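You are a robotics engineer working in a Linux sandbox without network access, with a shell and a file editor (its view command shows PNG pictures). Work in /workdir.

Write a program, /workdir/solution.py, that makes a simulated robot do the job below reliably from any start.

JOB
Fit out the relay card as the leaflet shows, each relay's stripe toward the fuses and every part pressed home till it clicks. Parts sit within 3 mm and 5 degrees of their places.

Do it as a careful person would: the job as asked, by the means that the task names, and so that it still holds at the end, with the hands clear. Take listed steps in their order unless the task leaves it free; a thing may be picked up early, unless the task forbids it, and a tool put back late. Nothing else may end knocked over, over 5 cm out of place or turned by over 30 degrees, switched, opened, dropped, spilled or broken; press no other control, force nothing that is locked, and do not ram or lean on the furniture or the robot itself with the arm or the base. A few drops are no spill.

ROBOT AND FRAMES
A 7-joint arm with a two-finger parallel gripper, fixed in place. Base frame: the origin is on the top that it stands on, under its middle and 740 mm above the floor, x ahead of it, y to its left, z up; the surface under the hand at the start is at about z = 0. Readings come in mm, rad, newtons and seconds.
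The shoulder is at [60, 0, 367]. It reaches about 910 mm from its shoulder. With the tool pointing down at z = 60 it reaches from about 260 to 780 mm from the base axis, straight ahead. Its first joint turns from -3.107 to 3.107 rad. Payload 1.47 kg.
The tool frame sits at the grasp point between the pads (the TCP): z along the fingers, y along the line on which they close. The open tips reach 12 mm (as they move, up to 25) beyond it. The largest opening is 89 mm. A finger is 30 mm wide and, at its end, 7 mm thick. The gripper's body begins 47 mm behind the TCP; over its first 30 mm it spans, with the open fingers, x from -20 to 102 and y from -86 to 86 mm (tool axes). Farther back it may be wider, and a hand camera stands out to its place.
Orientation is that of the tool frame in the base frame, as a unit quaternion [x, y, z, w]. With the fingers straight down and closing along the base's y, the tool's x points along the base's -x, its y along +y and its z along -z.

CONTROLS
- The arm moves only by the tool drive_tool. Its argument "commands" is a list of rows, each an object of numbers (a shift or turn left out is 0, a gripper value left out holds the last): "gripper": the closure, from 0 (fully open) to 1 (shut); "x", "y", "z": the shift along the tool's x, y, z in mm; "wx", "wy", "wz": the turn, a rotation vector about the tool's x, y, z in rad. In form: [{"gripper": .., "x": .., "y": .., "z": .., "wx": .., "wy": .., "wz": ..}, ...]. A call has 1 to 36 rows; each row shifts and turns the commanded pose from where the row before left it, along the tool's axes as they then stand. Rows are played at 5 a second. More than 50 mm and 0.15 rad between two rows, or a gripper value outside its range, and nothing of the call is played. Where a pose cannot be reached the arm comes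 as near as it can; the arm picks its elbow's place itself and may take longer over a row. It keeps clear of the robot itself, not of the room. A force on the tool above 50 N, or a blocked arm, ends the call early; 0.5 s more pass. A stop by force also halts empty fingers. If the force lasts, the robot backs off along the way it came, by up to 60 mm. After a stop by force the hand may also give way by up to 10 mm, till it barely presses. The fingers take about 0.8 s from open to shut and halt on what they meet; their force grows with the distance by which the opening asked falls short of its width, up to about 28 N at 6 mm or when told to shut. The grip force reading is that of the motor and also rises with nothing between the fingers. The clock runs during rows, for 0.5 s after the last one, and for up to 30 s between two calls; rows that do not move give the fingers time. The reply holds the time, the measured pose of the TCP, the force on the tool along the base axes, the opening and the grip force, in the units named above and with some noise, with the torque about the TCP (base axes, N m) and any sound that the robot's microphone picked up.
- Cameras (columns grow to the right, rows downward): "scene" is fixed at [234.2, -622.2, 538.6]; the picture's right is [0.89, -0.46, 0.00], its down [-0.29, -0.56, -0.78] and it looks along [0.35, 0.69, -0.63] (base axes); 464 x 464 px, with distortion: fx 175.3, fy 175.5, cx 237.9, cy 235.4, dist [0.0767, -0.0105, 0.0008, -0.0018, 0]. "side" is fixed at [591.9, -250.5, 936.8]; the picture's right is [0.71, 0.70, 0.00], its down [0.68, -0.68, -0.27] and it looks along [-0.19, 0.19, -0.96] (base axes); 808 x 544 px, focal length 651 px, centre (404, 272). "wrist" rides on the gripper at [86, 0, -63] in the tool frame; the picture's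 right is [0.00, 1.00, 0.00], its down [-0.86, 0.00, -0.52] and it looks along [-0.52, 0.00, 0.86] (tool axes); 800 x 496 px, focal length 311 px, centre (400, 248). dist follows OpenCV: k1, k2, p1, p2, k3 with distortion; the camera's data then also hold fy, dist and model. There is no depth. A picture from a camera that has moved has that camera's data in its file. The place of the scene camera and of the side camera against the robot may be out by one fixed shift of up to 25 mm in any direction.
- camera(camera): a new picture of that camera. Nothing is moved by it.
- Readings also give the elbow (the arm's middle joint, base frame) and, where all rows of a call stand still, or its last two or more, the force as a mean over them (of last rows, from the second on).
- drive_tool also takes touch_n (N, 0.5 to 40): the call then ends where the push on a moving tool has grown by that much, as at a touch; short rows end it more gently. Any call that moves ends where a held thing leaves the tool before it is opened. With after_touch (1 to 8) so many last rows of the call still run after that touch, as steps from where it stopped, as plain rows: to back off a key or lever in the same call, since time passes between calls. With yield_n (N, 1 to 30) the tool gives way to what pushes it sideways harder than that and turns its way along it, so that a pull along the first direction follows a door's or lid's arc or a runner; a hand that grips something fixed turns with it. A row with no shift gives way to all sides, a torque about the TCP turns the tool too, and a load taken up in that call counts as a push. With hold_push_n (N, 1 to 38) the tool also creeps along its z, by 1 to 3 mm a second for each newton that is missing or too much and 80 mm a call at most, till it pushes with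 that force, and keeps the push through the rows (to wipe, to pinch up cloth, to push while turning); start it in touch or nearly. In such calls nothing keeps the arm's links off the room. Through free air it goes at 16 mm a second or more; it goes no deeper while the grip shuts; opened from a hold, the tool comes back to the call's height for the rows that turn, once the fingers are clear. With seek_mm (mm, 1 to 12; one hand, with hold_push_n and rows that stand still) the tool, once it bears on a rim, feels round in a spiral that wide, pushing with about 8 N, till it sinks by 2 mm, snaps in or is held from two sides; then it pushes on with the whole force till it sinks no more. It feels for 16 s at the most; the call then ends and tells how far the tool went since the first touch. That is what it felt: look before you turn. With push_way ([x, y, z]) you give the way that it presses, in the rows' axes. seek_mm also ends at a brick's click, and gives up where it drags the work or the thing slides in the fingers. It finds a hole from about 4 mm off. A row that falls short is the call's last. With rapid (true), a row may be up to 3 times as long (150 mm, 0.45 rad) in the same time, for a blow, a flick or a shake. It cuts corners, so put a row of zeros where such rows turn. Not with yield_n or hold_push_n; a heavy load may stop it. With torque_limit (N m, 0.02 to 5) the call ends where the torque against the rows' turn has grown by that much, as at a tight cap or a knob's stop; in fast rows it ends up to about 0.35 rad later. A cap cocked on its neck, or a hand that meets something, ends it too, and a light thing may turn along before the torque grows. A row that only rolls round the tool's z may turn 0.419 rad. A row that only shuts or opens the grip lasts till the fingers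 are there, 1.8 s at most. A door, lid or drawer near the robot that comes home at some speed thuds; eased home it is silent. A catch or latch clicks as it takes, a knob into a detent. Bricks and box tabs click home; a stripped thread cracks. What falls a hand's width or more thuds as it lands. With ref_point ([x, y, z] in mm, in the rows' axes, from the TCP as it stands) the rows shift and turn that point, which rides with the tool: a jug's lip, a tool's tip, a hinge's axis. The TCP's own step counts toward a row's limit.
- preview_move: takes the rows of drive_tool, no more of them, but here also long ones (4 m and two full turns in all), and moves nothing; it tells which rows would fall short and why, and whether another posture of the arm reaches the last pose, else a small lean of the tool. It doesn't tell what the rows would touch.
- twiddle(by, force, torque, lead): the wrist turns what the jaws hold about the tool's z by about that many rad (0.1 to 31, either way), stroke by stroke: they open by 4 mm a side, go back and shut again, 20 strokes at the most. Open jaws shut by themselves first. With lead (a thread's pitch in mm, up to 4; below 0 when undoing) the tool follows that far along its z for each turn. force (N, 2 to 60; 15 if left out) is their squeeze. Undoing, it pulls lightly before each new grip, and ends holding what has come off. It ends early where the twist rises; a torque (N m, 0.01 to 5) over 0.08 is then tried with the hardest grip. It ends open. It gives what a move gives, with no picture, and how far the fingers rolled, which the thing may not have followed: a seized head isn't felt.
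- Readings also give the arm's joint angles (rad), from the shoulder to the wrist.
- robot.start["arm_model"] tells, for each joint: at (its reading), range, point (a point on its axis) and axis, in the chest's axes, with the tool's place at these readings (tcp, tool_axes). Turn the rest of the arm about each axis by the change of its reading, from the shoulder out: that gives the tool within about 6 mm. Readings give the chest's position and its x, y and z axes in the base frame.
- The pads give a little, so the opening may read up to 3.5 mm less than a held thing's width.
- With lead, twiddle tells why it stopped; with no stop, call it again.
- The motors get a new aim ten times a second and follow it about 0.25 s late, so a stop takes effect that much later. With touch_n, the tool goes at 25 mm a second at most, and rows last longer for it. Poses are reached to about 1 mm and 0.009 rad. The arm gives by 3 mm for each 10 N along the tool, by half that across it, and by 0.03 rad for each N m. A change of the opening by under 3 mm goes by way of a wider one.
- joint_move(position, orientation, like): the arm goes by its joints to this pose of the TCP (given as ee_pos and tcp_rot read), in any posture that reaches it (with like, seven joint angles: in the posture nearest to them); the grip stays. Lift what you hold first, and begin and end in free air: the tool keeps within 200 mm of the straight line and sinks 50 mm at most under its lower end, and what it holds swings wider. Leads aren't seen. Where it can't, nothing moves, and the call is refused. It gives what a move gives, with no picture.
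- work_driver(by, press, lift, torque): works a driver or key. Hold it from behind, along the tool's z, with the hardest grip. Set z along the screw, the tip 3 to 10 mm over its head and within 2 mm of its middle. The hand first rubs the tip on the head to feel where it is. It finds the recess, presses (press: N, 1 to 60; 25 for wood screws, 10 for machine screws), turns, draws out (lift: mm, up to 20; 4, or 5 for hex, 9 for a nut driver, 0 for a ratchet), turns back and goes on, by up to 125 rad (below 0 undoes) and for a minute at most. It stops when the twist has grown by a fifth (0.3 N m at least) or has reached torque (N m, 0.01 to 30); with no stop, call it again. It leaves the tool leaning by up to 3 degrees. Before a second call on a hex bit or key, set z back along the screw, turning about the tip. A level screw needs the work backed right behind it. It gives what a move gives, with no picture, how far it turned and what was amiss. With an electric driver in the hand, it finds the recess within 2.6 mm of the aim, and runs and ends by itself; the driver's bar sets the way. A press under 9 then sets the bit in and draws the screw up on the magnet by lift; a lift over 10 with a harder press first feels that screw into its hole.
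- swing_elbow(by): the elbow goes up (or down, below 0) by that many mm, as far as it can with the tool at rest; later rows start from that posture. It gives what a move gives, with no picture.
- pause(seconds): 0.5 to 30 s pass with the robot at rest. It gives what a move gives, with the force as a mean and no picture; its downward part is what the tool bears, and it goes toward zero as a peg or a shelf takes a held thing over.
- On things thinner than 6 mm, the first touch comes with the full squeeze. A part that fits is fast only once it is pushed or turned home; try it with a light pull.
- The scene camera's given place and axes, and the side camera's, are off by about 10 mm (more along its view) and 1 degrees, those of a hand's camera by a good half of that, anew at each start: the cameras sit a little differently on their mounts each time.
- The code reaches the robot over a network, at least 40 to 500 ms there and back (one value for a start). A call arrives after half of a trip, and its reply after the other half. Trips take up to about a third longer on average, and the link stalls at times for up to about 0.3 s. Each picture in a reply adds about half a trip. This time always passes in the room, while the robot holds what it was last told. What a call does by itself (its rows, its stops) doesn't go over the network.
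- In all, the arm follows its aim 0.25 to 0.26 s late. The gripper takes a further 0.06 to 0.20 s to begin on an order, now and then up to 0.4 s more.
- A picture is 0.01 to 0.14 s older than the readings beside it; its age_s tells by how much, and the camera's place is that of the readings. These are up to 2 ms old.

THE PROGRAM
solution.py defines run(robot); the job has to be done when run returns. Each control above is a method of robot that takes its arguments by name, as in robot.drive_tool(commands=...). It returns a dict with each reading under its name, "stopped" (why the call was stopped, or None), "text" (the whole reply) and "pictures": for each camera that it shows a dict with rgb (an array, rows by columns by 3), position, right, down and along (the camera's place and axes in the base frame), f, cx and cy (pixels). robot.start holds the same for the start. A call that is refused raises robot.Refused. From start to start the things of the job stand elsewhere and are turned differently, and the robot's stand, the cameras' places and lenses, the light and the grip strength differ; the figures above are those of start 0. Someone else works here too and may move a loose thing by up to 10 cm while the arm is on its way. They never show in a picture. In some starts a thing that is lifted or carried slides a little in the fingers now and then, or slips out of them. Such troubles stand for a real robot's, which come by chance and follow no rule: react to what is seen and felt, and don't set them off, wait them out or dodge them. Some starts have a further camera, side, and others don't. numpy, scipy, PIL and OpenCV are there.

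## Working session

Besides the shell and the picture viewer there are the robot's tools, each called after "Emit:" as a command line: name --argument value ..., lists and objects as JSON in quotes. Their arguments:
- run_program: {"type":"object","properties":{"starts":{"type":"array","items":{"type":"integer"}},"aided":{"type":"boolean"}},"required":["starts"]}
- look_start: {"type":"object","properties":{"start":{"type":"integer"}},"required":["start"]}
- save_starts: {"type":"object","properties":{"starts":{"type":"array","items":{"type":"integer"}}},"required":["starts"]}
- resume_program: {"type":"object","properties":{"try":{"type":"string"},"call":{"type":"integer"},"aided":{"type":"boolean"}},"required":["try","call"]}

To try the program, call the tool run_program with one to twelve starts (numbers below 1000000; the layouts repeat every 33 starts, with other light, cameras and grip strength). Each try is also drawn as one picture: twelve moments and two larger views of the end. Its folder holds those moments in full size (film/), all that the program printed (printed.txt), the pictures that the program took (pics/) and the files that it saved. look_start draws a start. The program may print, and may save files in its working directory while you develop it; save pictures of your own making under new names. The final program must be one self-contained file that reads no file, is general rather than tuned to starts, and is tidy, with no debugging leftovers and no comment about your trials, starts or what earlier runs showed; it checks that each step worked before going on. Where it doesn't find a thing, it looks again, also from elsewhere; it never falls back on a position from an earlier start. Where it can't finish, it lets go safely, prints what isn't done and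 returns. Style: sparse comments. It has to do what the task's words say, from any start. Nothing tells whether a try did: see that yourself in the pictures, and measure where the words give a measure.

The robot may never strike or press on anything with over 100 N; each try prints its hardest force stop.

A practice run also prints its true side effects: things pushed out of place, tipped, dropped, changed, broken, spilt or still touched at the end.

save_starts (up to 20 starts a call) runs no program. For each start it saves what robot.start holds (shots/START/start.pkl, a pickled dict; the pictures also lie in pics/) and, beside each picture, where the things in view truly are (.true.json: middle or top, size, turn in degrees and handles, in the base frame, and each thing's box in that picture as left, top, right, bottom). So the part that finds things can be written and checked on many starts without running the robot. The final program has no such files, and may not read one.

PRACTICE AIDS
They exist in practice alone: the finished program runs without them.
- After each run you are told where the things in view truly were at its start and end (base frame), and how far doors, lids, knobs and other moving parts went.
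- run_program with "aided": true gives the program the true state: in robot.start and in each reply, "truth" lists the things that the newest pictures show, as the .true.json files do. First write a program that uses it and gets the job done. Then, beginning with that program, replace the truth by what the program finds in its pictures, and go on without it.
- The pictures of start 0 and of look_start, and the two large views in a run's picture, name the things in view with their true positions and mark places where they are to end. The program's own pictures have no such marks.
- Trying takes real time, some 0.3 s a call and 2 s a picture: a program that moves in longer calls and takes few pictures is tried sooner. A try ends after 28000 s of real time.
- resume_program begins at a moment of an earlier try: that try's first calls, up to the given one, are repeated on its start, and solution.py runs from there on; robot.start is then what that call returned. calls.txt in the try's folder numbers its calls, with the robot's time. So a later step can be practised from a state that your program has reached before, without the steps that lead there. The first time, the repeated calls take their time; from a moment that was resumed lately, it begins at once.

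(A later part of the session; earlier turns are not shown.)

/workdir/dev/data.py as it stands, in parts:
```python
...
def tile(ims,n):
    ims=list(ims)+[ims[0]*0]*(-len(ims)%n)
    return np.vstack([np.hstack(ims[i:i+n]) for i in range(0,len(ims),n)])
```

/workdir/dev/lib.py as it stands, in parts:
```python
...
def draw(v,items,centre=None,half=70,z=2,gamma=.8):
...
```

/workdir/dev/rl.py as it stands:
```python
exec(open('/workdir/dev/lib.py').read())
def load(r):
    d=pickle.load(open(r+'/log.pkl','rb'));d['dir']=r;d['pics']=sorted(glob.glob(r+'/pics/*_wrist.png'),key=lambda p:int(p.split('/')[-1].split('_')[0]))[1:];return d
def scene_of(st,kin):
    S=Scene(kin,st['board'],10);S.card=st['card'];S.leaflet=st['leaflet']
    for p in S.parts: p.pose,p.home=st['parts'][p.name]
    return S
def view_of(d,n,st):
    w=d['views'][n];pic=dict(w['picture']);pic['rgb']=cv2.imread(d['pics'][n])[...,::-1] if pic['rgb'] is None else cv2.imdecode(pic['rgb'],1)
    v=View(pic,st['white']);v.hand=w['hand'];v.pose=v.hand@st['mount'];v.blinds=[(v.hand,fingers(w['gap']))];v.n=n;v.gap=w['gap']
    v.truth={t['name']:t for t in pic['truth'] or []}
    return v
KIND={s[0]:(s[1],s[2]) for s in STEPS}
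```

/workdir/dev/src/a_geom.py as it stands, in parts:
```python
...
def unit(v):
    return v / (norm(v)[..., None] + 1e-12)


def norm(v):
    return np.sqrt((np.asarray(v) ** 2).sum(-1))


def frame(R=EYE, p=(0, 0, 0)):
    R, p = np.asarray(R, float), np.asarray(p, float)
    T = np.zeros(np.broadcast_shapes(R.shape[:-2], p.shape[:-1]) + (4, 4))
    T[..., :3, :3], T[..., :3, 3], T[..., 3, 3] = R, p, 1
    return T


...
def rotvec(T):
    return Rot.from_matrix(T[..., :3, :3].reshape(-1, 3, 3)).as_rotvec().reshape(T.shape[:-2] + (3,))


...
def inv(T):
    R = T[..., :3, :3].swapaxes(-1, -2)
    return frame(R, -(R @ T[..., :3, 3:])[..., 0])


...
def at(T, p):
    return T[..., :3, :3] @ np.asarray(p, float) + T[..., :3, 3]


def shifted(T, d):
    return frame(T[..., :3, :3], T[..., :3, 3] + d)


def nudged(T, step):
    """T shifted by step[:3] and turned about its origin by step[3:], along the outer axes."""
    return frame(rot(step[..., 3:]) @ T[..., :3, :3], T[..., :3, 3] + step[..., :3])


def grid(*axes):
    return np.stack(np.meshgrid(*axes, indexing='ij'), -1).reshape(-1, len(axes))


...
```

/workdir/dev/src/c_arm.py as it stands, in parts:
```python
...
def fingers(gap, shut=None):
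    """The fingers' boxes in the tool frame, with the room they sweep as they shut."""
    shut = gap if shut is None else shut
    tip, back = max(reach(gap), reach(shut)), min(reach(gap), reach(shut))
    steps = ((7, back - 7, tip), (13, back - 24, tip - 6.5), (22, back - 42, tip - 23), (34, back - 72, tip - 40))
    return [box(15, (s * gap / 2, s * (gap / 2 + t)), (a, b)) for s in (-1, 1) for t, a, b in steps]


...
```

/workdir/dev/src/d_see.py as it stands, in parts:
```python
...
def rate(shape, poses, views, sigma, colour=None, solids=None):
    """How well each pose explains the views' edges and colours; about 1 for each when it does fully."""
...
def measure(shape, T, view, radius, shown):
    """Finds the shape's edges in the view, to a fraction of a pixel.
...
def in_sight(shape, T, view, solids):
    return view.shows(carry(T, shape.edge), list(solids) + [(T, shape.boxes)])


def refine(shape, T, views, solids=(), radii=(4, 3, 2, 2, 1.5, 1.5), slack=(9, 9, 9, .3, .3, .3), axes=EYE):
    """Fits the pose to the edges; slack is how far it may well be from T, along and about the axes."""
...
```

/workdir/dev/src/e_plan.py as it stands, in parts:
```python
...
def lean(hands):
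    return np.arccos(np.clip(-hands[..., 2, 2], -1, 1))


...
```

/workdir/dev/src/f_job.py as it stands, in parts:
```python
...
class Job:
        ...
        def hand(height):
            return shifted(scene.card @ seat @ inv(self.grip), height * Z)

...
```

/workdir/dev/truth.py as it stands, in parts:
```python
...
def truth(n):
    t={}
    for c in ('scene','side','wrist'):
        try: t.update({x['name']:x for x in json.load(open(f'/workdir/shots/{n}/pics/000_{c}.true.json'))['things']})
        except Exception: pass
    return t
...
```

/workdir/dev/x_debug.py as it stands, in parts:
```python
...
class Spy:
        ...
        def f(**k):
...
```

View /tmp/a.png

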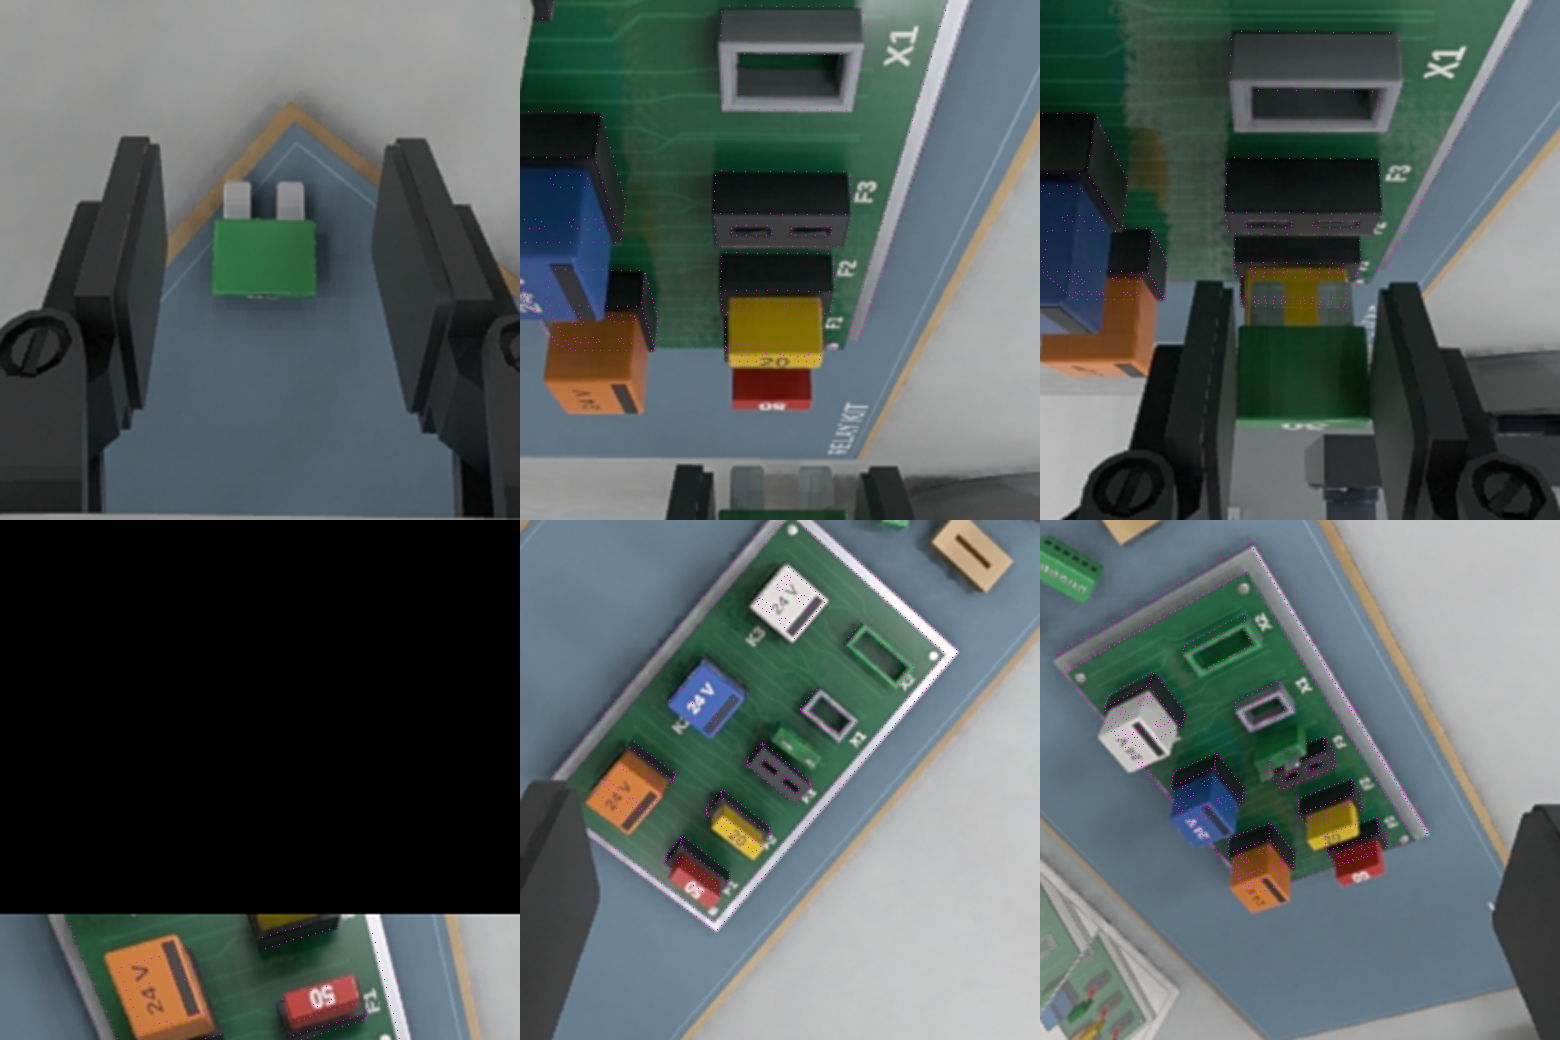

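```bash
cd /workdir/dev; cat > t_hand.py <<'E'
exec(open('/workdir/dev/rl.py').read())
def cases(pat='01[5-9]'):
  for r in sorted(glob.glob(f'/workdir/runs/{pat}_start*')):
    if not os.path.exists(r+'/log.pkl'): continue
    try: d=load(r)
    except Exception: continue
    name=None
    for l in d['log']:
        if l['f']=='insert': name=l['args'][1][1];k=0
        if l['f']=='in_hand':
            yield r,d,l,name,k;k+=1
def err(kind,T,t):
    c=at(T,[0,0,-kind.legs/2]);return c-t['centre'],np.degrees(np.arccos(T[2,2])),t['tilt']
if __name__=='__main__':
  for r,d,l,name,k in cases():
    n=l['args'][3][1];w=d['views'][n];t={x['name']:x for x in w['picture']['truth'] or []}.get(name)
    if not t or k>1: continue
    kind=KIND[name][0];g0,g1=l['args'][2],l.get('out')
    if g1 is None: print(r[-8:],name,'None');continue
    e0,t0,tt=err(kind,w['hand']@g0,t);e1,t1,_=err(kind,w['hand']@g1,t)
    R=w['hand'][:3,:3]
    if k==0 or norm(e1)>1.5: print(r[-3:],n,name[:12].ljust(12),k,'lean %2.0f'%np.degrees(lean(g0)),'w%2d'%w['gap'],g0[:3,3].round(0),'before',(e0@R).round(1),'%.0f'%t0,'after',(e1@R).round(1),'%.0f'%t1,'true tilt',tt,'<<<'*int(norm(e1)>1.5))
E
python3 t_hand.py
```

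```text
114 16 orange relay 0 lean  8 w28 [-0.  0. 22.] before [-0.2  0.5 -2. ] 0 after [-0.6  0.6  1. ] 1 true tilt 1 
114 23 blue relay   0 lean  0 w27 [ 1.  0. 19.] before [-0.5  0.1  0.2] 0 after [-0.4  0.2  0.7] 0 true tilt 1 
114 30 white relay  0 lean  0 w28 [-0.  0. 19.] before [ 0.  -0.   0.7] 0 after [-0.   0.1  0.7] 0 true tilt 1 
114 41 red fuse     0 lean 30 w28 [-13.   0.  24.] before [ 1.   0.  -1.4] 0 after [ 1.   0.1 -1.2] 0 true tilt 2 <<<
114 42 red fuse     1 lean 30 w28 [-13.   0.  24.] before [ 0.9  1.2 -1. ] 0 after [ 0.9  1.2 -0.9] 0 true tilt 2 <<<
114 48 yellow fuse  0 lean 30 w28 [-12.   0.  24.] before [-1.1 -0.1 -2.8] 0 after [-1.4 -0.   1. ] 1 true tilt 0 <<<
114 63 green fuse   0 lean 37 w29 [-12.   0.  25.] before [ 0.3 -0.8  0.1] 0 after [ 0.3 -0.5  0.1] 0 true tilt 5 
114 70 short termin 0 lean 22 w14 [-4.  0. 29.] before [-1.2  0.1 -0.3] 0 after [-1.2  0.1 -0.1] 0 true tilt 1 
114 77 long termina 0 lean  0 w15 [-0.  0. 24.] before [-0.3 -0.1 -0.1] 0 after [-0.2  0.  -0.1] 0 true tilt 1 
100 16 orange relay 0 lean  8 w28 [ 0.  0. 22.] before [ 0.6  0.4 -0.3] 0 after [ 0.6  0.5 -0.2] 0 true tilt 1 
100 23 blue relay   0 lean  8 w28 [-0.  0. 22.] before [-0.  -0.4  0.3] 0 after [-0.  -0.4  0.7] 0 true tilt 1 
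100 45 white relay  0 lean 15 w28 [ 4.  0. 22.] before [-0.7  0.4 -0.1] 0 after [-0.7  0.4 -0.1] 1 true tilt 0 
100 56 red fuse     0 lean 22 w29 [-12.   0.  25.] before [-0.4  0.3 -0.5] 0 after [-0.4  0.3 -0.4] 0 true tilt 1 
100 67 yellow fuse  0 lean 30 w28 [-12.   0.  24.] before [-0.5 -0.6  0. ] 0 after [-0.9 -0.6  1.3] 2 true tilt 1 <<<
100 74 green fuse   0 lean 30 w28 [-12.   0.  23.] before [-1.4  0.2 -0.4] 0 after [-1.6  0.2  1.5] 9 true tilt 1 <<<
100 75 green fuse   1 lean 39 w28 [-13.   0.  25.] before [-0.7  0.5  2.3] 0 after [-0.7  0.4  2.3] 0 true tilt 9 <<<
100 81 short termin 0 lean 22 w14 [ 8.  0. 24.] before [ 0.1 -0.2  1.4] 0 after [-0.5 -0.2  0.5] 2 true tilt 1 
100 90 long termina 0 lean  8 w14 [ 0.  0. 25.] before [-0.1 -0.3  0.2] 0 after [-0.2 -0.3 -0.1] 0 true tilt 0 
102 20 orange relay 0 lean 30 w28 [-1.  0. 27.] before [-0.1  0.2  0.5] 0 after [-0.1  0.3  0.2] 0 true tilt 1 
102 21 orange relay 1 lean 30 w28 [-1.  0. 27.] before [-1.9 -0.2 -3.2] 0 after [ 0.1 -0.3  4.6] 17 true tilt 3 <<<
102 26 orange relay 0 lean 30 w28 [ 8.  0. 24.] before [ 0.4 -0.5  0.1] 0 after [ 0.2 -0.7 -0.2] 0 true tilt 0 
102 33 blue relay   0 lean 15 w27 [ 4.  0. 22.] before [ 0.3 -0.1  0.3] 0 after [ 0.2 -0.4  0.1] 0 true tilt 1 
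102 40 white relay  0 lean  0 w28 [-0.  0. 19.] before [ 0.2  0.4 -1.9] 0 after [ 0.2  0.2 -0.1] 1 true tilt 0 
102 47 red fuse     0 lean 37 w28 [-8.  0. 29.] before [-0.1 -0.  -0.6] 0 after [-0.2  0.1 -0.7] 0 true tilt 2 
102 54 yellow fuse  0 lean 30 w28 [-12.   0.  23.] before [ 3.2 -0.4 -2.6] 0 after [ 3.2 -0.4 -2.7] 0 true tilt 3 <<<
102 55 yellow fuse  1 lean 30 w28 [-12.  -0.  23.] before [ 2.7 -0.4 -2.7] 0 after [ 2.7 -0.6 -2.8] 0 true tilt 3 <<<
102 85 yellow fuse  0 lean 30 w28 [-12.   0.  24.] before [ 0.2 -0.3  0. ] 0 after [ 0.2 -0.4 -0.2] 0 true tilt 0 
102 92 green fuse   0 lean 30 w28 [-12.   0.  24.] before [-0.1 -0.1  0.4] 0 after [-0.1 -0.   0.2] 0 true tilt 2 
102 99 short termin 0 lean  8 w24 [ 0.  0. 24.] before [-0.4  0.4 -0.4] 0 after [-0.4  0.3 -0.2] 0 true tilt 1 
102 110 long termina 0 lean  0 w14 [ 0.  0. 27.] before [ 0.5 -0.2  0.3] 0 after [ 0.5 -0.3  0.1] 0 true tilt 1 
103 16 orange relay 0 lean  0 w28 [ 0.  0. 20.] before [ 0.6 -0.2  1.2] 0 after [ 0.5 -0.1  1.1] 1 true tilt 0 
103 45 blue relay   0 lean 30 w27 [-1.  0. 27.] before [-0.3  0.3 -4.7] 0 after [ 0.9  0.3 -0.3] 0 true tilt 1 
103 52 white relay  0 lean  0 w28 [ 0.  0. 18.] before [0.7 0.1 0.3] 0 after [0.6 0.1 0.3] 1 true tilt 1 
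103 63 red fuse     0 lean 30 w28 [-12.   0.  27.] before [ 1.6 -0.4 -2.5] 0 after [-1.8 -0.5  1.8] 2 true tilt 5 <<<
103 64 red fuse     1 lean 28 w28 [-16.  -0.  31.] before [-1.7 -0.3  1. ] 0 after [-1.7 -0.4  1. ] 1 true tilt 3 <<<
103 91 yellow fuse  0 lean 30 w28 [-12.   0.  24.] before [0.1 0.5 0.6] 0 after [0.2 0.4 0.8] 0 true tilt 1 
103 103 green fuse   0 lean 30 w29 [-13.   0.  23.] before [-0.7 -0.3  0.6] 0 after [-0.6 -0.1  0.8] 0 true tilt 1 
103 104 green fuse   1 lean 30 w29 [-13.   0.  23.] before [-1.1 -0.   1.1] 0 after [-1.1 -0.   1.3] 0 true tilt 1 <<<
103 110 short termin 0 lean  0 w14 [ 2.  0. 26.] before [-0.  -0.3 -0.7] 0 after [-0.  -0.2 -0.6] 0 true tilt 1 
103 194 long termina 0 lean  0 w14 [-1.  0. 25.] before [-0.   0.6  0.9] 0 after [-0.   0.5  0.9] 0 true tilt 1 
104 16 orange relay 0 lean  8 w27 [-1.  0. 22.] before [ 0.3 -0.3 -0.2] 0 after [ 0.3 -0.2 -0.1] 0 true tilt 0 
104 30 blue relay   0 lean  0 w27 [ 1.  0. 20.] before [0.5 0.1 0.1] 0 after [0.5 0.1 0.1] 0 true tilt 1 
104 37 white relay  0 lean  0 w27 [ 0.  0. 21.] before [-0.4  0.5  0.2] 0 after [-0.5  0.5  0. ] 1 true tilt 1 
104 48 red fuse     0 lean 22 w28 [-12.   0.  25.] before [ 0.7  0.2 -0.1] 0 after [ 0.7  0.3 -0.3] 0 true tilt 1 
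104 59 yellow fuse  0 lean 22 w28 [-12.   0.  23.] before [ 0.  -0.4  0.3] 0 after [-0.  -0.3 -0. ] 0 true tilt 1 
104 70 green fuse   0 lean 30 w28 [-13.   0.  23.] before [-0.8  0.3 -0.5] 0 after [-0.8  0.4 -0.5] 0 true tilt 1 
104 77 short termin 0 lean  0 w24 [ 1.  0. 24.] before [ 0.6 -0.2 -0.1] 0 after [ 0.5 -0.2 -0.3] 0 true tilt 1 
104 84 long termina 0 lean  0 w14 [-0.  0. 23.] before [0.2 0.1 0.4] 0 after [0.2 0.  0.2] 1 true tilt 1 
104 93 long termina 0 lean  0 w14 [-1.  0. 24.] before [-0.  -0.1  0.3] 0 after [-0.  -0.1  0.1] 1 true tilt 1 
106 16 orange relay 0 lean  0 w27 [ 1.  0. 19.] before [-0.2  0.  -0.1] 0 after [-0.1 -0.   0.3] 1 true tilt 1 
106 23 blue relay   0 lean  0 w28 [-0.  0. 19.] before [0.4 0.6 0.5] 0 after [0.4 0.5 0.3] 0 true tilt 1 
106 93 white relay  0 lean  0 w28 [-1.  0. 22.] before [-0.8 -0.1 -1.8] 0 after [-0.7 -0.1  1.1] 1 true tilt 0 
106 100 red fuse     0 lean 22 w28 [-12.   0.  24.] before [-0.4 -0.3 -0.3] 0 after [-0.4 -0.2 -0.1] 0 true tilt 1 
106 111 yellow fuse  0 lean 22 w28 [-12.   0.  23.] before [-0.4 -0.1  0.5] 0 after [-0.4 -0.   0.7] 0 true tilt 0 
106 161 green fuse   0 lean 37 w28 [-12.   0.  26.] before [ 2.7 -0.1 -2.5] 0 after [ 2.7 -0.1 -2.4] 0 true tilt 6 <<<
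106 162 green fuse   1 lean 38 w28 [-12.  -0.  26.] before [ 2.3  0.1 -2.9] 0 after [ 2.3  0.1 -2.9] 0 true tilt 6 <<<
106 281 short termin 0 lean  0 w15 [-0.  0. 26.] before [-0.2  0.4  0.6] 0 after [-0.1  0.3  0.6] 0 true tilt 1 
106 288 long termina 0 lean  0 w15 [-1.  0. 24.] before [-0.1  0.6  0. ] 0 after [-0.1  0.5  0.3] 1 true tilt 1 
115 24 orange relay 0 lean 15 w28 [ 5.  0. 20.] before [ 0.6 -0.1  0.7] 0 after [ 0.5 -0.3  0.4] 1 true tilt 1 
115 31 blue relay   0 lean  8 w28 [-0.  0. 22.] before [0.  0.3 0.2] 0 after [-0.   0.3  0.3] 0 true tilt 1 
115 38 white relay  0 lean  0 w27 [ 0.  0. 19.] before [-0.2  0.7  1.3] 0 after [-0.2  0.5  1. ] 0 true tilt 1 
115 45 red fuse     0 lean 30 w29 [-12.   0.  23.] before [-0.3 -0.   0.5] 0 after [-0.3 -0.1  0.5] 0 true tilt 1 
115 56 yellow fuse  0 lean 30 w28 [-12.   0.  23.] before [-0.4 -0.3  0.3] 0 after [-0.3 -0.3  0.4] 0 true tilt 1 
115 63 green fuse   0 lean 45 w28 [-9.  0. 27.] before [-0.5  0.   0. ] 0 after [-0.5  0.1  0.4] 0 true tilt 1 
115 70 short termin 0 lean  0 w15 [-0.  0. 25.] before [-1.1 -0.4  0.1] 0 after [-1.1 -0.5  0. ] 0 true tilt 0 
115 71 short termin 1 lean  0 w15 [-1. -0. 25.] before [-0.5 -0.2  0.1] 0 after [-0.9 -0.2  1.9] 5 true tilt 0 <<<
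115 77 long termina 0 lean 22 w34 [-8.  0. 27.] before [ 0.3  0.3 -0.8] 0 after [ 0.3  0.1 -0.6] 1 true tilt 0 
118 16 orange relay 0 lean  0 w28 [-0.  0. 19.] before [ 0.7 -0.2 -0.7] 0 after [ 0.6 -0.2 -0.9] 0 true tilt 1 
118 41 blue relay   0 lean 22 w27 [-4.  0. 26.] before [-1.9  0.3 -6.8] 0 after [-0.8  0.4 -0.3] 2 true tilt 1 
118 48 white relay  0 lean  0 w28 [-1.  0. 19.] before [-0.2  0.1 -0.5] 0 after [-0.2 -0.  -0.3] 0 true tilt 1 
118 59 red fuse     0 lean 22 w28 [-12.   0.  23.] before [0.2 0.2 0.1] 0 after [ 0.2  0.2 -0. ] 0 true tilt 0 
118 74 yellow fuse  0 lean 22 w28 [-12.   0.  25.] before [0.5 0.3 0.3] 0 after [0.5 0.4 0.2] 0 true tilt 1 
118 92 green fuse   0 lean 22 w28 [-12.   0.  23.] before [-1.5 -0.3 -2.1] 0 after [-2.3 -0.4  1.8] 5 true tilt 1 <<<
118 93 green fuse   1 lean 27 w28 [-14.  -0.  27.] before [-2.3 -0.   1.5] 0 after [-2.3 -0.1  1.4] 0 true tilt 4 <<<
118 110 short termin 0 lean  0 w15 [-0.  0. 26.] before [-0.3 -0.5  0.5] 0 after [-0.3 -0.5  0.3] 0 true tilt 1 
118 117 long termina 0 lean  0 w15 [ 0.  0. 23.] before [-0.4  0.9 -0.2] 0 after [-0.4  0.8 -0.3] 0 true tilt 1 
121 16 orange relay 0 lean 45 w27 [-1.  0. 31.] before [0.2 0.9 0.8] 0 after [-0.3  0.6 -0.3] 2 true tilt 3 
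121 23 blue relay   0 lean 22 w28 [ 4.  0. 23.] before [-0.2 -0.3  0.5] 0 after [-0.2 -0.2  0.4] 1 true tilt 0 
121 30 white relay  0 lean  0 w28 [-0.  0. 19.] before [0.1 0.2 0.7] 0 after [0.1 0.2 0.6] 0 true tilt 1 
121 41 red fuse     0 lean 30 w29 [-12.   0.  24.] before [-0.2 -0.3 -0.1] 0 after [-0.2 -0.2 -0.1] 0 true tilt 1 
121 59 yellow fuse  0 lean 30 w29 [-12.   0.  24.] before [-0.1 -0.1 -0.8] 0 after [-0.  -0.1 -0.5] 0 true tilt 0 
121 70 green fuse   0 lean 30 w28 [-11.   0.  24.] before [-0.  -0.3  0.3] 0 after [-0.  -0.2  0.2] 0 true tilt 1 
121 86 short termin 0 lean 15 w15 [-4.  0. 24.] before [0.4 0.4 0.2] 0 after [0.4 0.4 0.2] 0 true tilt 1 
121 93 long termina 0 lean  0 w15 [ 1.  0. 25.] before [ 0.  -0.5 -0.3] 0 after [ 0.  -0.6 -0.4] 0 true tilt 2 
rt2 16 orange relay 0 lean  8 w28 [-0.  0. 21.] before [ 0.1 -0.3  0.1] 0 after [ 0.  -0.1  0.1] 1 true tilt 1 
rt2 23 blue relay   0 lean  8 w28 [-0.  0. 22.] before [ 0.8 -0.2 -0. ] 0 after [ 0.8 -0.1  0. ] 0 true tilt 1 
rt2 43 white relay  0 lean 15 w28 [ 3.  0. 22.] before [ 0.2 -0.2  0.5] 0 after [ 0.1 -0.1  0.5] 0 true tilt 1 
rt2 54 red fuse     0 lean 30 w28 [-11.   0.  24.] before [-0.4  0.  -1.6] 0 after [-0.4  0.1 -0.1] 1 true tilt 2 
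rt2 65 yellow fuse  0 lean 30 w28 [-12.   0.  25.] before [-0.9  0.2  0.4] 0 after [-0.8  0.3  0.5] 0 true tilt 0 
rt2 76 green fuse   0 lean 30 w29 [-12.   0.  25.] before [-0.4 -0.8  0.3] 0 after [-0.3 -0.7  0.6] 0 true tilt 0 
rt2 103 short termin 0 lean 22 w24 [-8.  0. 26.] before [-0.2 -0.4  0.3] 0 after [-0.2 -0.3  0.4] 0 true tilt 1 
rt2 110 long termina 0 lean  0 w14 [-0.  0. 23.] before [-0.1 -0.2 -2.3] 0 after [-0.1 -0.2 -0.3] 0 true tilt 0 
t99 16 orange relay 0 lean  8 w28 [ 0.  0. 22.] before [ 0.   0.3 -0.4] 0 after [-0.   0.5 -0.5] 0 true tilt 1 
t99 23 blue relay   0 lean  0 w28 [-0.  0. 19.] before [ 0.6  0.1 -0.6] 0 after [ 0.6  0.2 -0.6] 0 true tilt 1 
t99 30 white relay  0 lean  0 w28 [-0.  0. 20.] before [ 0.2 -0.1  0.2] 0 after [-0.   0.  -0.4] 0 true tilt 1 
t99 48 red fuse     0 lean 30 w28 [-12.   0.  23.] before [-0.4  0.4 -0.6] 0 after [-0.3  0.5 -0.3] 0 true tilt 0 
t99 55 yellow fuse  0 lean 45 w28 [-7.  0. 26.] before [-2.9 -0.1 -3.3] 0 after [-0.2 -0.   0.1] 0 true tilt 1 
t99 71 green fuse   0 lean 30 w28 [-12.   0.  24.] before [ 0.4  0.1 -0.8] 0 after [ 0.4  0.3 -1.1] 0 true tilt 0 
t99 78 short termin 0 lean  0 w14 [ 0.  0. 26.] before [-0.  -0.4 -4.3] 0 after [-0.1 -0.2 -0.6] 0 true tilt 1 
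t99 85 long termina 0 lean  0 w15 [ 0.  0. 26.] before [-0.1 -0.1 -0.8] 0 after [-0.1  0.1 -0.9] 0 true tilt 0 
```

```bash
cd /workdir/dev; cat > /tmp/b.py <<'E'
__name__='x'
exec(open('/workdir/dev/t_hand.py').read())
C=[];ims=[]
for r,d,l,name,k in cases():
    n=l['args'][3][1];v=view_of(d,n,l['state']);t=v.truth.get(name)
    if not t: continue
    C.append(dict(r=r[-3:],n=n,name=name,k=k,t=t,g0=l['args'][2],g1=l.get('out'),down=l['args'][4],state=l['state'],w=d['views'][n],pic=d['pics'][n]))
    if 'fuse' in name and k==0:
        im=draw(v,[],at(v.hand@l['args'][2],[0,0,-4]),half=60,z=2);cv2.putText(im,r[-3:]+' %d'%n,(2,14),0,.5,(255,255,255));ims.append(im)
pickle.dump(C,open('/workdir/dev/hand.pkl','wb'))
cv2.imwrite('/tmp/a.png',tile(ims,7));print(len(C))
E
python3 /tmp/b.py
cat > /tmp/a.py <<'E'
exec(open('/workdir/dev/rl.py').read())
for r in sorted(glob.glob('/workdir/runs/016*')):
    d=load(r);L=d['log'];o=[]
    for i,l in enumerate(L):
        if l['f']=='insert': name=l['args'][1][1]
        if l['f']=='drive_home':
            prev=[x for x in L[:i] if x['f']=='drive_tool'][-1]['out'];lev=l['args'][1]
            s='%s %.1f%s'%(name.split()[-1][0],prev['ee_pos'][2]-lev,'*' if prev.get('heard') else '')
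            for x in L[i+1:i+3]:
                if x['f']!='drive_tool': break
                s+='>%.1f(%.0f)%s'%(x['out']['ee_pos'][2]-lev,x['out']['contact_force'][2],'*' if x['out'].get('heard') else '')
            o.append(s)
    print(r[-3:],' | '.join(o))
E
python3 /tmp/a.py
```

```text
188
100 r 5.5>0.4(2)* | r 5.3>0.0(-1)* | r 5.6>0.5(1)* | f 4.3>-0.4(1)* | f 5.3>-0.3(0)* | f 6.4>5.3(1)>-2.1(2)* | b 5.6>0.4(1)* | b 4.3>0.2(-0)*
102 r 4.0>3.6(1)>3.2(-0) | r 5.3>0.5(1)* | r 5.3>0.1(1)* | r 5.2>-0.0(0)* | f 4.8>0.2(1)* | f 1.2>-1.4(18)>-3.7(18) | f 4.7>-0.4(0)* | f 4.6>-0.2(0)* | b 5.5>-0.0(0)* | b 5.1>0.5(1)*
103 r 5.4>1.5(-4)>-0.1(20)* | r 6.3>0.4(1)* | r 5.0>-0.2(0)* | f 4.3>3.6(2)>2.4(22) | f 8.7>6.0(1)>4.7(2) | f 4.2>-0.5(15)* | b 5.7>-0.1(1)*
104 r 5.4>0.1(1)* | r 5.2>0.4(13)* | r 5.2>0.3(1)* | f 5.3>0.0(-1)* | f 5.3>0.1(0)* | f 4.7>-0.1(1)* | b 5.4>0.3(18)* | b 4.6>0.2(14)*
106 r 4.9>-0.3(-0)* | r 6.4>0.3(17)* | r 4.9>1.7(-3)>-0.8(22)* | f 5.0>-0.2(0)* | f 4.8>-0.5(0)* | f 1.1>-0.6(15)>-3.3(14) | b 4.8>-0.1(1)* | b 4.6>-0.3(13)*
115 r 5.4>0.4(1)* | r 5.0>-0.1(1)* | r 5.2>0.2(-1)* | f 6.5>-0.2(1)* | f 5.3>0.2(1)* | f 4.4>0.0(0)* | b 5.8>-0.4(-1)* | b 4.9>0.2(18)*
118 r 5.6>0.2(1)* | r 5.2>0.3(1)* | r 5.0>-0.2(1)* | f 4.6>-0.3(1)* | f 4.8>-0.3(1)* | f 5.3>3.4(3)>-1.5(24) | b 5.7>-0.2(-0)* | b 5.2>0.0(1)*
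121 r 6.5>2.9(-4)>-0.0(27)* | r 5.4>0.1(1)* | r 5.1>0.1(2)* | f 5.3>-0.1(1)* | f 4.8>-0.0(2)* | f 5.1>-0.1(18)* | b 4.7>-0.0(0)* | b 4.9>0.3(2)*
rt2 r 5.3>-0.3(1)* | r 5.2>0.2(-1)* | r 5.0>-0.2(16)* | f 4.7>-0.2(2)* | f 5.1>-0.4(-0)* | f 5.2>-0.2(17)* | b 4.9>-0.2(18)* | b 5.3>-0.1(1)*
t99 r 5.5>0.2(0)* | r 5.4>0.4(-0)* | r 5.5>0.4(0)* | f 4.9>0.1(1)* | f 6.7>5.0(0)>3.9(1) | f 5.4>-0.3(1)* | b 5.2>-0.1(1)* | b 4.7>0.2(1)*
```

View /tmp/a.png

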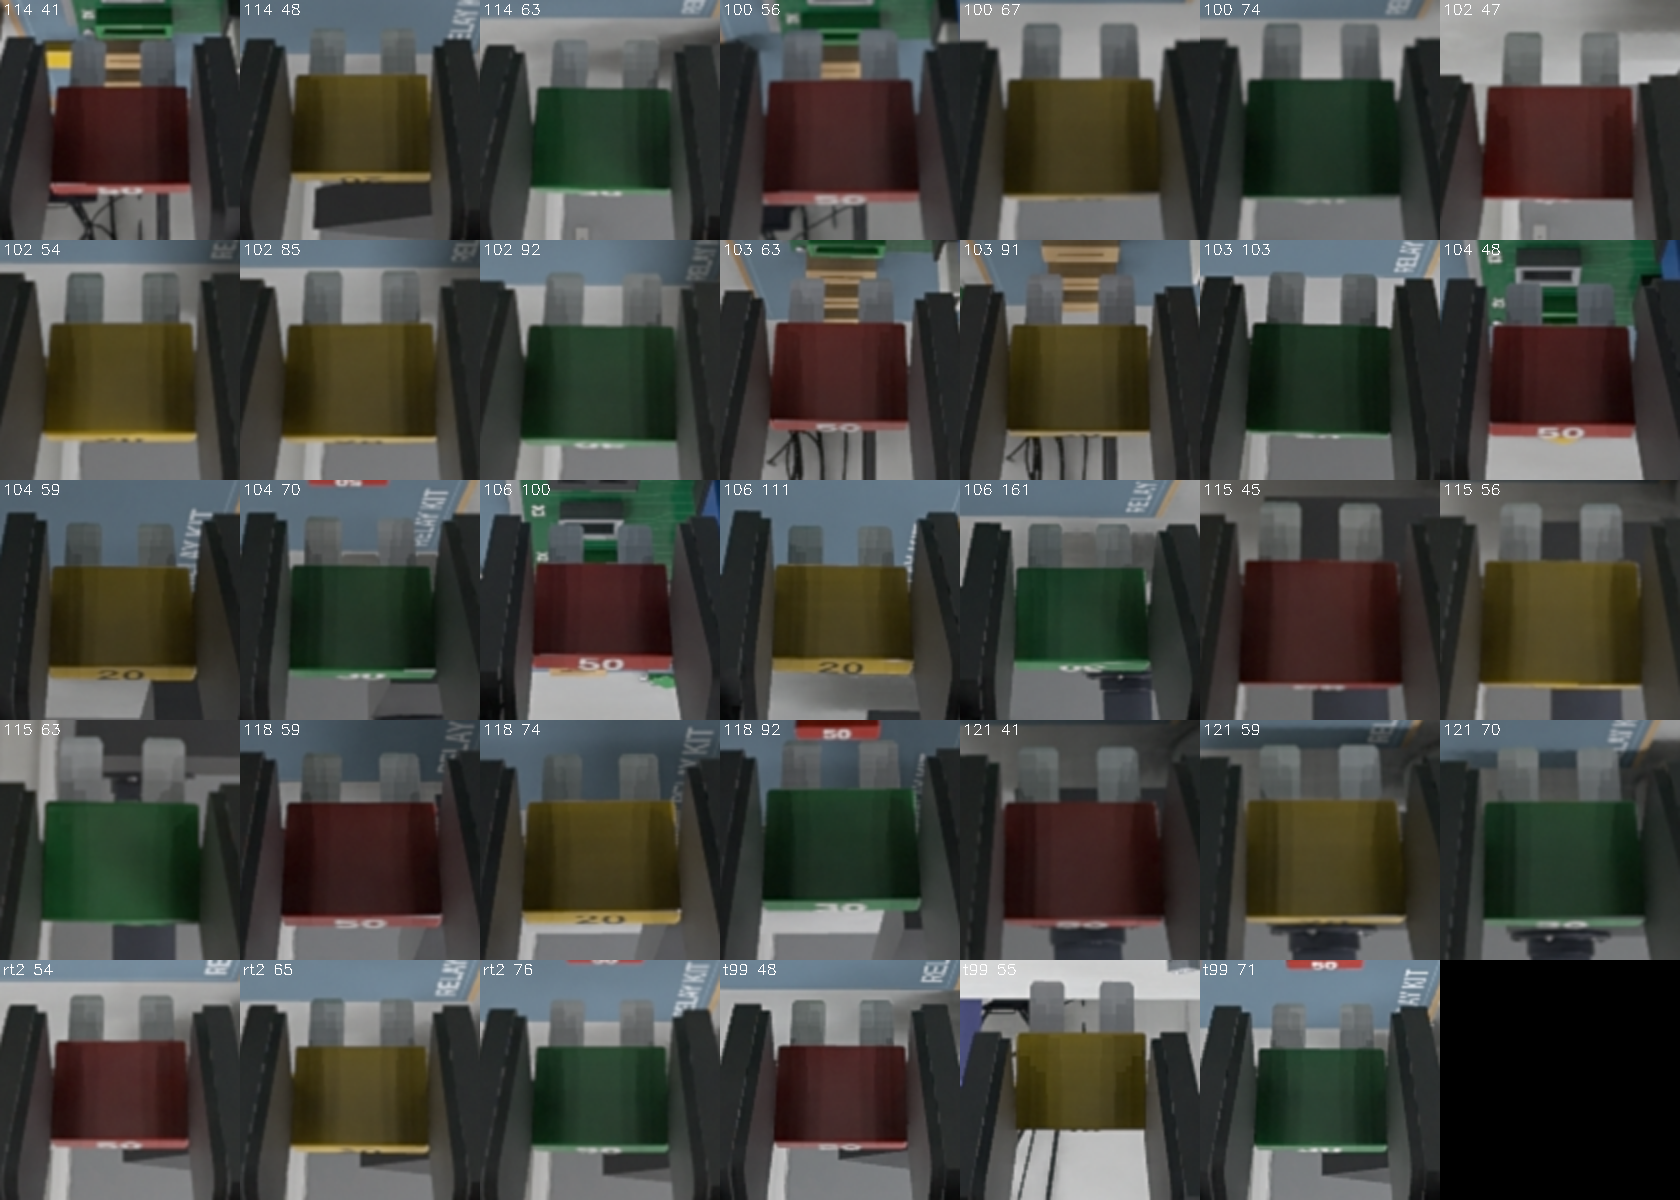

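```bash
cd /workdir/dev; cat > t_hand2.py <<'E'
exec(open('/workdir/dev/rl.py').read())
C=pickle.load(open('/workdir/dev/hand.pkl','rb'))
def vw(c):
    d=dict(views={c['n']:c['w']},pics={c['n']:c['pic']});v=view_of(d,c['n'],c['state']);v.blinds=[(v.hand,fingers(v.gap-3))];return v
def err(c,v,T):
    kind=KIND[c['name']][0];e=at(T,[0,0,-kind.legs/2])-c['t']['centre'];ray=unit(T[:3,3]-v.eye);y=v.hand[:3,1]
    tilt=np.degrees(np.arcsin(T[:3,2]@np.cross(y,Z)))
    return e@ray,e@np.cross(ray,y),tilt
if __name__=='__main__':
  out=collections.defaultdict(list)
  for c in C:
    kind,col=KIND[c['name']];v=vw(c)
    if c['t']['tilt']>12: continue
    T=v.hand@c['g0'];T=shifted(T,np.array(c['t']['centre'])-at(T,[0,0,-kind.legs/2]));ray=unit(T[:3,3]-v.eye)
    res=[]
    for dz in (-2,0,2):
        F=refine(kind.shape,shifted(T,dz*ray),[v],slack=(5,.3,5,.005,.1,.005),axes=v.hand[:3,:3]);res.append(err(c,v,F))
    res=np.array(res);key=c['name'].split()[1];out[key].append(res[1])
    if key=='fuse' and c['k']<2: print(c['r'],c['n'],res[:,0].round(1),res[1,1].round(1),res[:,2].round(0),c['t']['tilt'])
  for k,e in out.items(): print(k,len(e),np.mean(e,0),np.std(e,0))
E
python3 t_hand2.py
```

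```text
114 41 [0.2 0.2 0.3] 0.1 [0. 0. 0.] 2
114 42 [-4.8 -4.2  1.2] 0.2 [ 4.  4. -1.] 2
114 48 [0.3 0.4 0.5] 0.2 [1. 1. 1.] 0
114 49 [-0.6 -0.5 -0.4] -0.1 [1. 1. 1.] 0
114 63 [-0.1  0.1  0.3] -0.2 [-4. -3. -3.] 5
114 64 [1.8 2.6 4.3] -0.5 [-1.  0.  1.] 4
100 56 [-1.  -0.8 -0.7] 0.5 [-0. -0. -0.] 1
100 57 [0.8 0.9 0.9] -0.5 [2. 2. 2.] 1
100 67 [0.8 1.4 1.7] -0.5 [1. 1. 1.] 1
100 68 [1.6 2.6 3. ] -0.2 [2. 2. 3.] 2
100 74 [2.7 2.7 1.6] -0.2 [9. 9. 0.] 1
100 75 [0.5 0.8 3.2] -0.8 [-6. -6. -3.] 9
102 47 [0.  0.2 0.3] 0.7 [-1. -1. -1.] 2
102 48 [0.7 1.  1.1] 0.4 [-0.  0.  0.] 2
102 54 [-0.   0.3  0.1] -0.2 [-2. -2. -2.] 3
102 55 [-0.4 -0.1  0.2] 0.1 [-0. -0.  0.] 3
102 85 [-1.3 -0.   0.3] 0.2 [6. 1. 1.] 0
102 86 [-0.4  1.   1.4] -0.1 [2. 3. 3.] 0
102 92 [-0.2  0.   0.5] 0.3 [-1. -1. -0.] 2
102 93 [-0.6 -0.2 -0. ] 0.2 [0. 0. 0.] 2
103 63 [0.7 0.7 0.8] -0.1 [-4. -4. -3.] 5
103 64 [-0.2 -0.1 -0. ] 0.4 [-0. -0. -0.] 3
103 91 [0.2 0.6 1. ] -0.9 [1. 1. 2.] 1
103 92 [1.1 1.8 0.9] -1.4 [11.  8. -0.] 1
103 103 [-0.2  0.1  0.4] -0.4 [0. 1. 1.] 1
103 104 [-0.7 -0.3 -0. ] -0.2 [0. 0. 1.] 1
104 48 [1.3 1.4 1.6] -0.2 [1. 1. 1.] 1
104 49 [0.  0.4 0.5] -0.5 [1. 1. 1.] 1
104 59 [1.1 1.3 1.4] 0.2 [1. 1. 1.] 1
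104 60 [0.5 0.6 0.8] 0.7 [1. 1. 1.] 0
104 70 [0.4 0.4 0.5] 0.9 [1. 1. 1.] 1
104 71 [-0.   0.1  0. ] 0.1 [1. 1. 1.] 1
106 100 [0.8 1.  1.5] -0.2 [0. 1. 1.] 1
106 101 [-0.8 -0.6 -0.5] -0.4 [-0. -0. -0.] 1
106 111 [1.2 1.4 1.5] -0.3 [0. 0. 0.] 0
106 112 [1.1 1.3 1.5] -0.1 [0. 0. 1.] 0
106 161 [0.5 0.6 0.7] -0.4 [-5. -5. -5.] 6
106 162 [0.7 0.9 1. ] 0.2 [-5. -5. -5.] 6
115 45 [-0.2  0.   0.3] -0.2 [1. 1. 1.] 1
115 46 [-3.   2.6  4.3] -0.1 [ 2. -5. -4.] 1
115 56 [-0.4  0.   0.7] -0.2 [0. 0. 1.] 1
115 57 [-1.2 -0.3  1.6] -0.4 [1. 2. 3.] 1
115 63 [-0.1  1.   1.5] -0.3 [0. 2. 3.] 1
115 64 [1.4 1.7 1.8] 0.2 [1. 1. 1.] 1
118 59 [0.7 0.8 0.8] -0.2 [2. 2. 2.] 0
118 60 [1.2 1.2 1.3] 0.5 [2. 2. 2.] 0
118 74 [0.5 0.5 0.5] -0.5 [0. 0. 0.] 1
118 75 [0.2 0.3 0.3] 0.3 [0. 1. 1.] 1
118 92 [1.3 1.3 1.4] 0.2 [4. 4. 4.] 1
118 93 [1.2 1.2 1.3] 0.4 [-1. -1. -1.] 4
121 41 [-0.8 -0.2  0.3] 0.3 [-0.  0.  1.] 1
121 42 [-0.3  0.1  0.5] -0.2 [0. 0. 1.] 1
121 59 [-1.  -0.6 -0.1] 0.3 [1. 2. 2.] 0
121 60 [0.1 0.6 1.4] 0.0 [2. 3. 3.] 0
121 70 [-0.9 -0.5 -0.2] -0.1 [-0. -0. -0.] 1
121 71 [-4.7  1.7  1.9] -0.3 [ 5. 10. 10.] 1
rt2 54 [-0.1 -0.   0. ] 0.3 [-1. -1. -1.] 2
rt2 55 [0.5 0.6 0.8] 0.3 [-0.  0.  0.] 1
rt2 65 [0.8 1.1 1.4] 0.1 [1. 2. 2.] 0
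rt2 66 [0.1 0.5 0.8] 0.2 [2. 2. 3.] 0
rt2 76 [-0.2  0.2  0.2] -0.3 [0. 0. 0.] 0
rt2 77 [-1.1 -0.9 -0.9] -0.0 [-1. -1. -1.] 0
t99 48 [1.2 3.2 3.9] 0.0 [2. 3. 3.] 0
t99 49 [-0.2  0.2  0.7] 0.8 [1. 2. 2.] 0
t99 55 [1.  1.1 1.1] 0.0 [1. 2. 2.] 1
t99 56 [1.5 1.7 1.7] 0.8 [-2. -2. -2.] 1
t99 71 [-1.1 -0.9 -0.9] 0.5 [1. 1. 1.] 0
t99 72 [-0.9 -0.3  0.8] 0.1 [2. 3. 3.] 0
relay 68 [ 0.4  -0.05  0.31] [0.76 0.39 0.96]
fuse 68 [ 0.55 -0.    0.73] [1.07 0.41 2.66]
terminal 52 [0.24 0.03 0.17] [1.25 0.31 1.29]
```

```bash
cd /workdir/dev; cat > t_hand3.py <<'E'
__name__='x'
exec(open('/workdir/dev/t_hand2.py').read())
def fine(shape,T,views,s=.5):
    tot=0
    for v in views:
        _,_,miss,w=measure(shape,T,v,2,in_sight(shape,T,v,[]))
        tot+=(np.exp(-.5*(miss/s)**2)*w).sum()/(len(w)+10)
    return tot/len(views)
def in_hand2(kind,colour,grip,views,downs):
    steps = grid(np.arange(-6,6.1,1.5), [0], np.arange(-4.5, 15, 1.5), [0], np.arange(-.6, .61, .1), [0])
    def doubt(T):
        d=(T-grip)[:,:3,3];cone=np.array([unit(downs[0]*s+downs[1]*(1-s)) for s in np.linspace(0,1,7)])
        off=norm(d[:,None]-np.maximum(0,d@cone.T)[...,None]*cone).min(1)
        return .02*off+.003*norm(d)+.3*norm(rotvec(T@inv(grip)))
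    tries=nudged(grip,steps);db=doubt(tries)
    best = np.argsort(db - rate(kind.rough, tries, views, 2.5, colour))[:80]
    best = best[np.argsort(db[best] - rate(kind.shape, tries[best], views, 1.5, colour, []))[:6]]
    fits=[refine(kind.shape, grip, views, [], (3, 2, 1.5), (.15, .2, .15, .005, .01, .005))]
    fits+=[refine(kind.shape,T,views,[],(3,2,2,1.5,1.5),(2,.2,2,.005,.1,.005)) for T in list(tries[best])+[grip]]
    fits=np.array(fits)
    return fits,rate(kind.shape, fits, views, 1., colour, []),np.array([fine(kind.shape,T,views) for T in fits]),doubt(fits)
R=[]
for i,c in enumerate(C):
    if c['k']!=0 or i+1==len(C) or C[i+1]['k']!=1: continue
    c2=C[i+1];kind,col=KIND[c['name']];vs=[vw(c),vw(c2)];hands=[v.hand for v in vs]
    tr=[at(inv(v.hand),x['t']['centre']) for v,x in zip(vs,(c,c2))]
    if norm(tr[0]-tr[1])>1.8 or abs(c['t']['tilt']-c2['t']['tilt'])>2: print('moved',c['r'],c['n']);continue
    for v in vs: v.pose=inv(v.hand)@v.pose;v.blinds=[(frame(),fingers(v.gap-3))]
    g=-hands[0][2,:3];downs=[unit(np.array(c['down'])*2-g*[1,0,1]),g]
    for sel in ([0,1],[0],[1]):
        fits,ra,fi,db=in_hand2(kind,col,c['g0'],[vs[k] for k in sel],downs)
        e=(at(fits,[0,0,-kind.legs/2])-np.mean(tr,0))@hands[0][:3,:3].T
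        tilt=np.degrees(np.arccos((hands[0]@fits)[:,2,2]))
        R.append(dict(r=c['r'],n=c['n'],name=c['name'],sel=sel,e=e,dt=tilt-c['t']['tilt'],ra=ra,fi=fi,db=db,old=(at(c2['g1'],[0,0,-kind.legs/2])-np.mean(tr,0))@hands[0][:3,:3].T))
pickle.dump(R,open('/tmp/R.pkl','wb'))
E
time python3 t_hand3.py; cat > /tmp/c.py <<'E'
import pickle,numpy as np
R=pickle.load(open('/tmp/R.pkl','rb'));n=np.linalg.norm
np.set_printoptions(precision=2,suppress=True,linewidth=200)
o=np.array([n(r['old'][:2]) for r in R if r['sel']==[0,1]]);print('old',len(o),o.mean(),np.sort(o)[-8:])
for sel in [0,1],[0],[1]:
  for wr,wf,bonus in (1,0,.05),(1,0,.1),(0,1,.0),(0,1,.03),(0,1,.06),(1,1,.05),(1,1,.1),(1,1,.15),(.5,1,.06),(.5,1,.1):
    E=[];T=[]
    for r in R:
        if r['sel']!=sel: continue
        s=wr*r['ra']+wf*r['fi']-r['db'];s[0]+=bonus;k=s.argmax();E.append(n(r['e'][k,:2]));T.append(abs(r['dt'][k]))
    print(sel,wr,wf,bonus,'%.2f'%np.mean(E),np.sort(E)[-6:],np.sort(T)[-4:].round(0))
E
python3 /tmp/c.py
```

```text
moved 100 74
moved 102 20
moved 118 92
moved rt2 110
old 86 0.5583544766551566 [1.26 1.27 1.29 1.48 1.54 2.24 3.6  3.93]
[0, 1] 1 0 0.05 0.91 [3.24 3.35 3.36 3.38 3.7  5.08] [ 6.  7. 10. 14.]
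[0, 1] 1 0 0.1 0.80 [3.24 3.35 3.36 3.38 3.7  5.08] [ 5.  6. 10. 14.]
[0, 1] 0 1 0.0 0.63 [1.33 1.37 1.44 1.47 1.68 2.28] [2. 2. 3. 9.]
[0, 1] 0 1 0.03 0.56 [1.27 1.28 1.37 1.47 1.68 2.28] [2. 2. 3. 9.]
[0, 1] 0 1 0.06 0.50 [1.   1.21 1.27 1.28 1.37 1.47] [2. 2. 2. 3.]
[0, 1] 1 1 0.05 0.82 [2.73 2.76 2.84 3.23 3.24 3.66] [ 7. 10. 14. 14.]
[0, 1] 1 1 0.1 0.78 [2.73 2.76 2.84 3.23 3.24 3.66] [ 7. 10. 14. 14.]
[0, 1] 1 1 0.15 0.65 [1.88 1.89 2.73 2.76 3.24 3.66] [ 4.  5.  7. 14.]
[0, 1] 0.5 1 0.06 0.72 [1.89 2.22 2.28 2.84 3.24 3.66] [ 4.  9. 14. 14.]
[0, 1] 0.5 1 0.1 0.58 [1.28 1.34 1.6  1.88 3.24 3.66] [ 3.  3.  4. 14.]
[0] 1 0 0.05 1.02 [3.67 3.74 3.93 3.94 4.61 6.09] [ 5.  6. 11. 14.]
[0] 1 0 0.1 0.80 [3.05 3.52 3.67 3.74 3.93 4.61] [ 5.  6. 11. 14.]
[0] 0 1 0.0 0.70 [1.51 1.59 1.92 2.23 2.61 3.05] [2. 2. 3. 5.]
[0] 0 1 0.03 0.61 [1.29 1.4  1.51 1.59 2.61 3.05] [2. 2. 2. 3.]
[0] 0 1 0.06 0.57 [1.26 1.4  1.51 1.59 2.61 3.05] [2. 2. 2. 3.]
[0] 1 1 0.05 0.85 [2.57 2.61 3.05 3.52 3.67 3.9 ] [ 5. 11. 14. 15.]
[0] 1 1 0.1 0.81 [2.57 2.61 3.05 3.52 3.67 3.9 ] [ 3.  5. 11. 14.]
[0] 1 1 0.15 0.73 [1.93 2.61 3.05 3.52 3.67 3.9 ] [ 3.  3.  5. 11.]
[0] 0.5 1 0.06 0.74 [1.66 2.23 2.61 3.05 3.12 3.9 ] [ 2.  3.  3. 10.]
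[0] 0.5 1 0.1 0.69 [1.63 1.66 2.61 3.05 3.12 3.9 ] [ 2.  3.  3. 10.]
[1] 1 0 0.05 1.07 [3.7  3.84 4.   4.33 4.89 5.76] [12. 13. 16. 17.]
[1] 1 0 0.1 0.91 [3.6  3.7  3.84 4.   4.33 4.89] [ 8. 10. 12. 13.]
[1] 0 1 0.0 0.61 [1.28 1.44 1.61 1.63 1.69 1.84] [ 4.  4.  6. 12.]
[1] 0 1 0.03 0.61 [1.23 1.44 1.61 1.63 1.69 1.84] [ 4.  4.  6. 12.]
[1] 0 1 0.06 0.57 [1.22 1.23 1.44 1.61 1.63 1.84] [ 3.  4.  4. 12.]
[1] 1 1 0.05 0.97 [3.52 3.6  3.6  3.84 4.   4.33] [13. 14. 16. 17.]
[1] 1 1 0.1 0.93 [3.52 3.6  3.6  3.84 4.   4.33] [13. 14. 16. 17.]
[1] 1 1 0.15 0.92 [3.52 3.6  3.6  3.84 4.   4.33] [13. 14. 16. 17.]
[1] 0.5 1 0.06 0.88 [2.7  3.   3.6  3.6  3.84 4.33] [12. 13. 14. 15.]
[1] 0.5 1 0.1 0.82 [2.53 2.7  3.6  3.6  3.84 4.33] [ 8. 12. 13. 14.]
real	2m3.335s
user	2m0.317s
sys	0m1.093s
```

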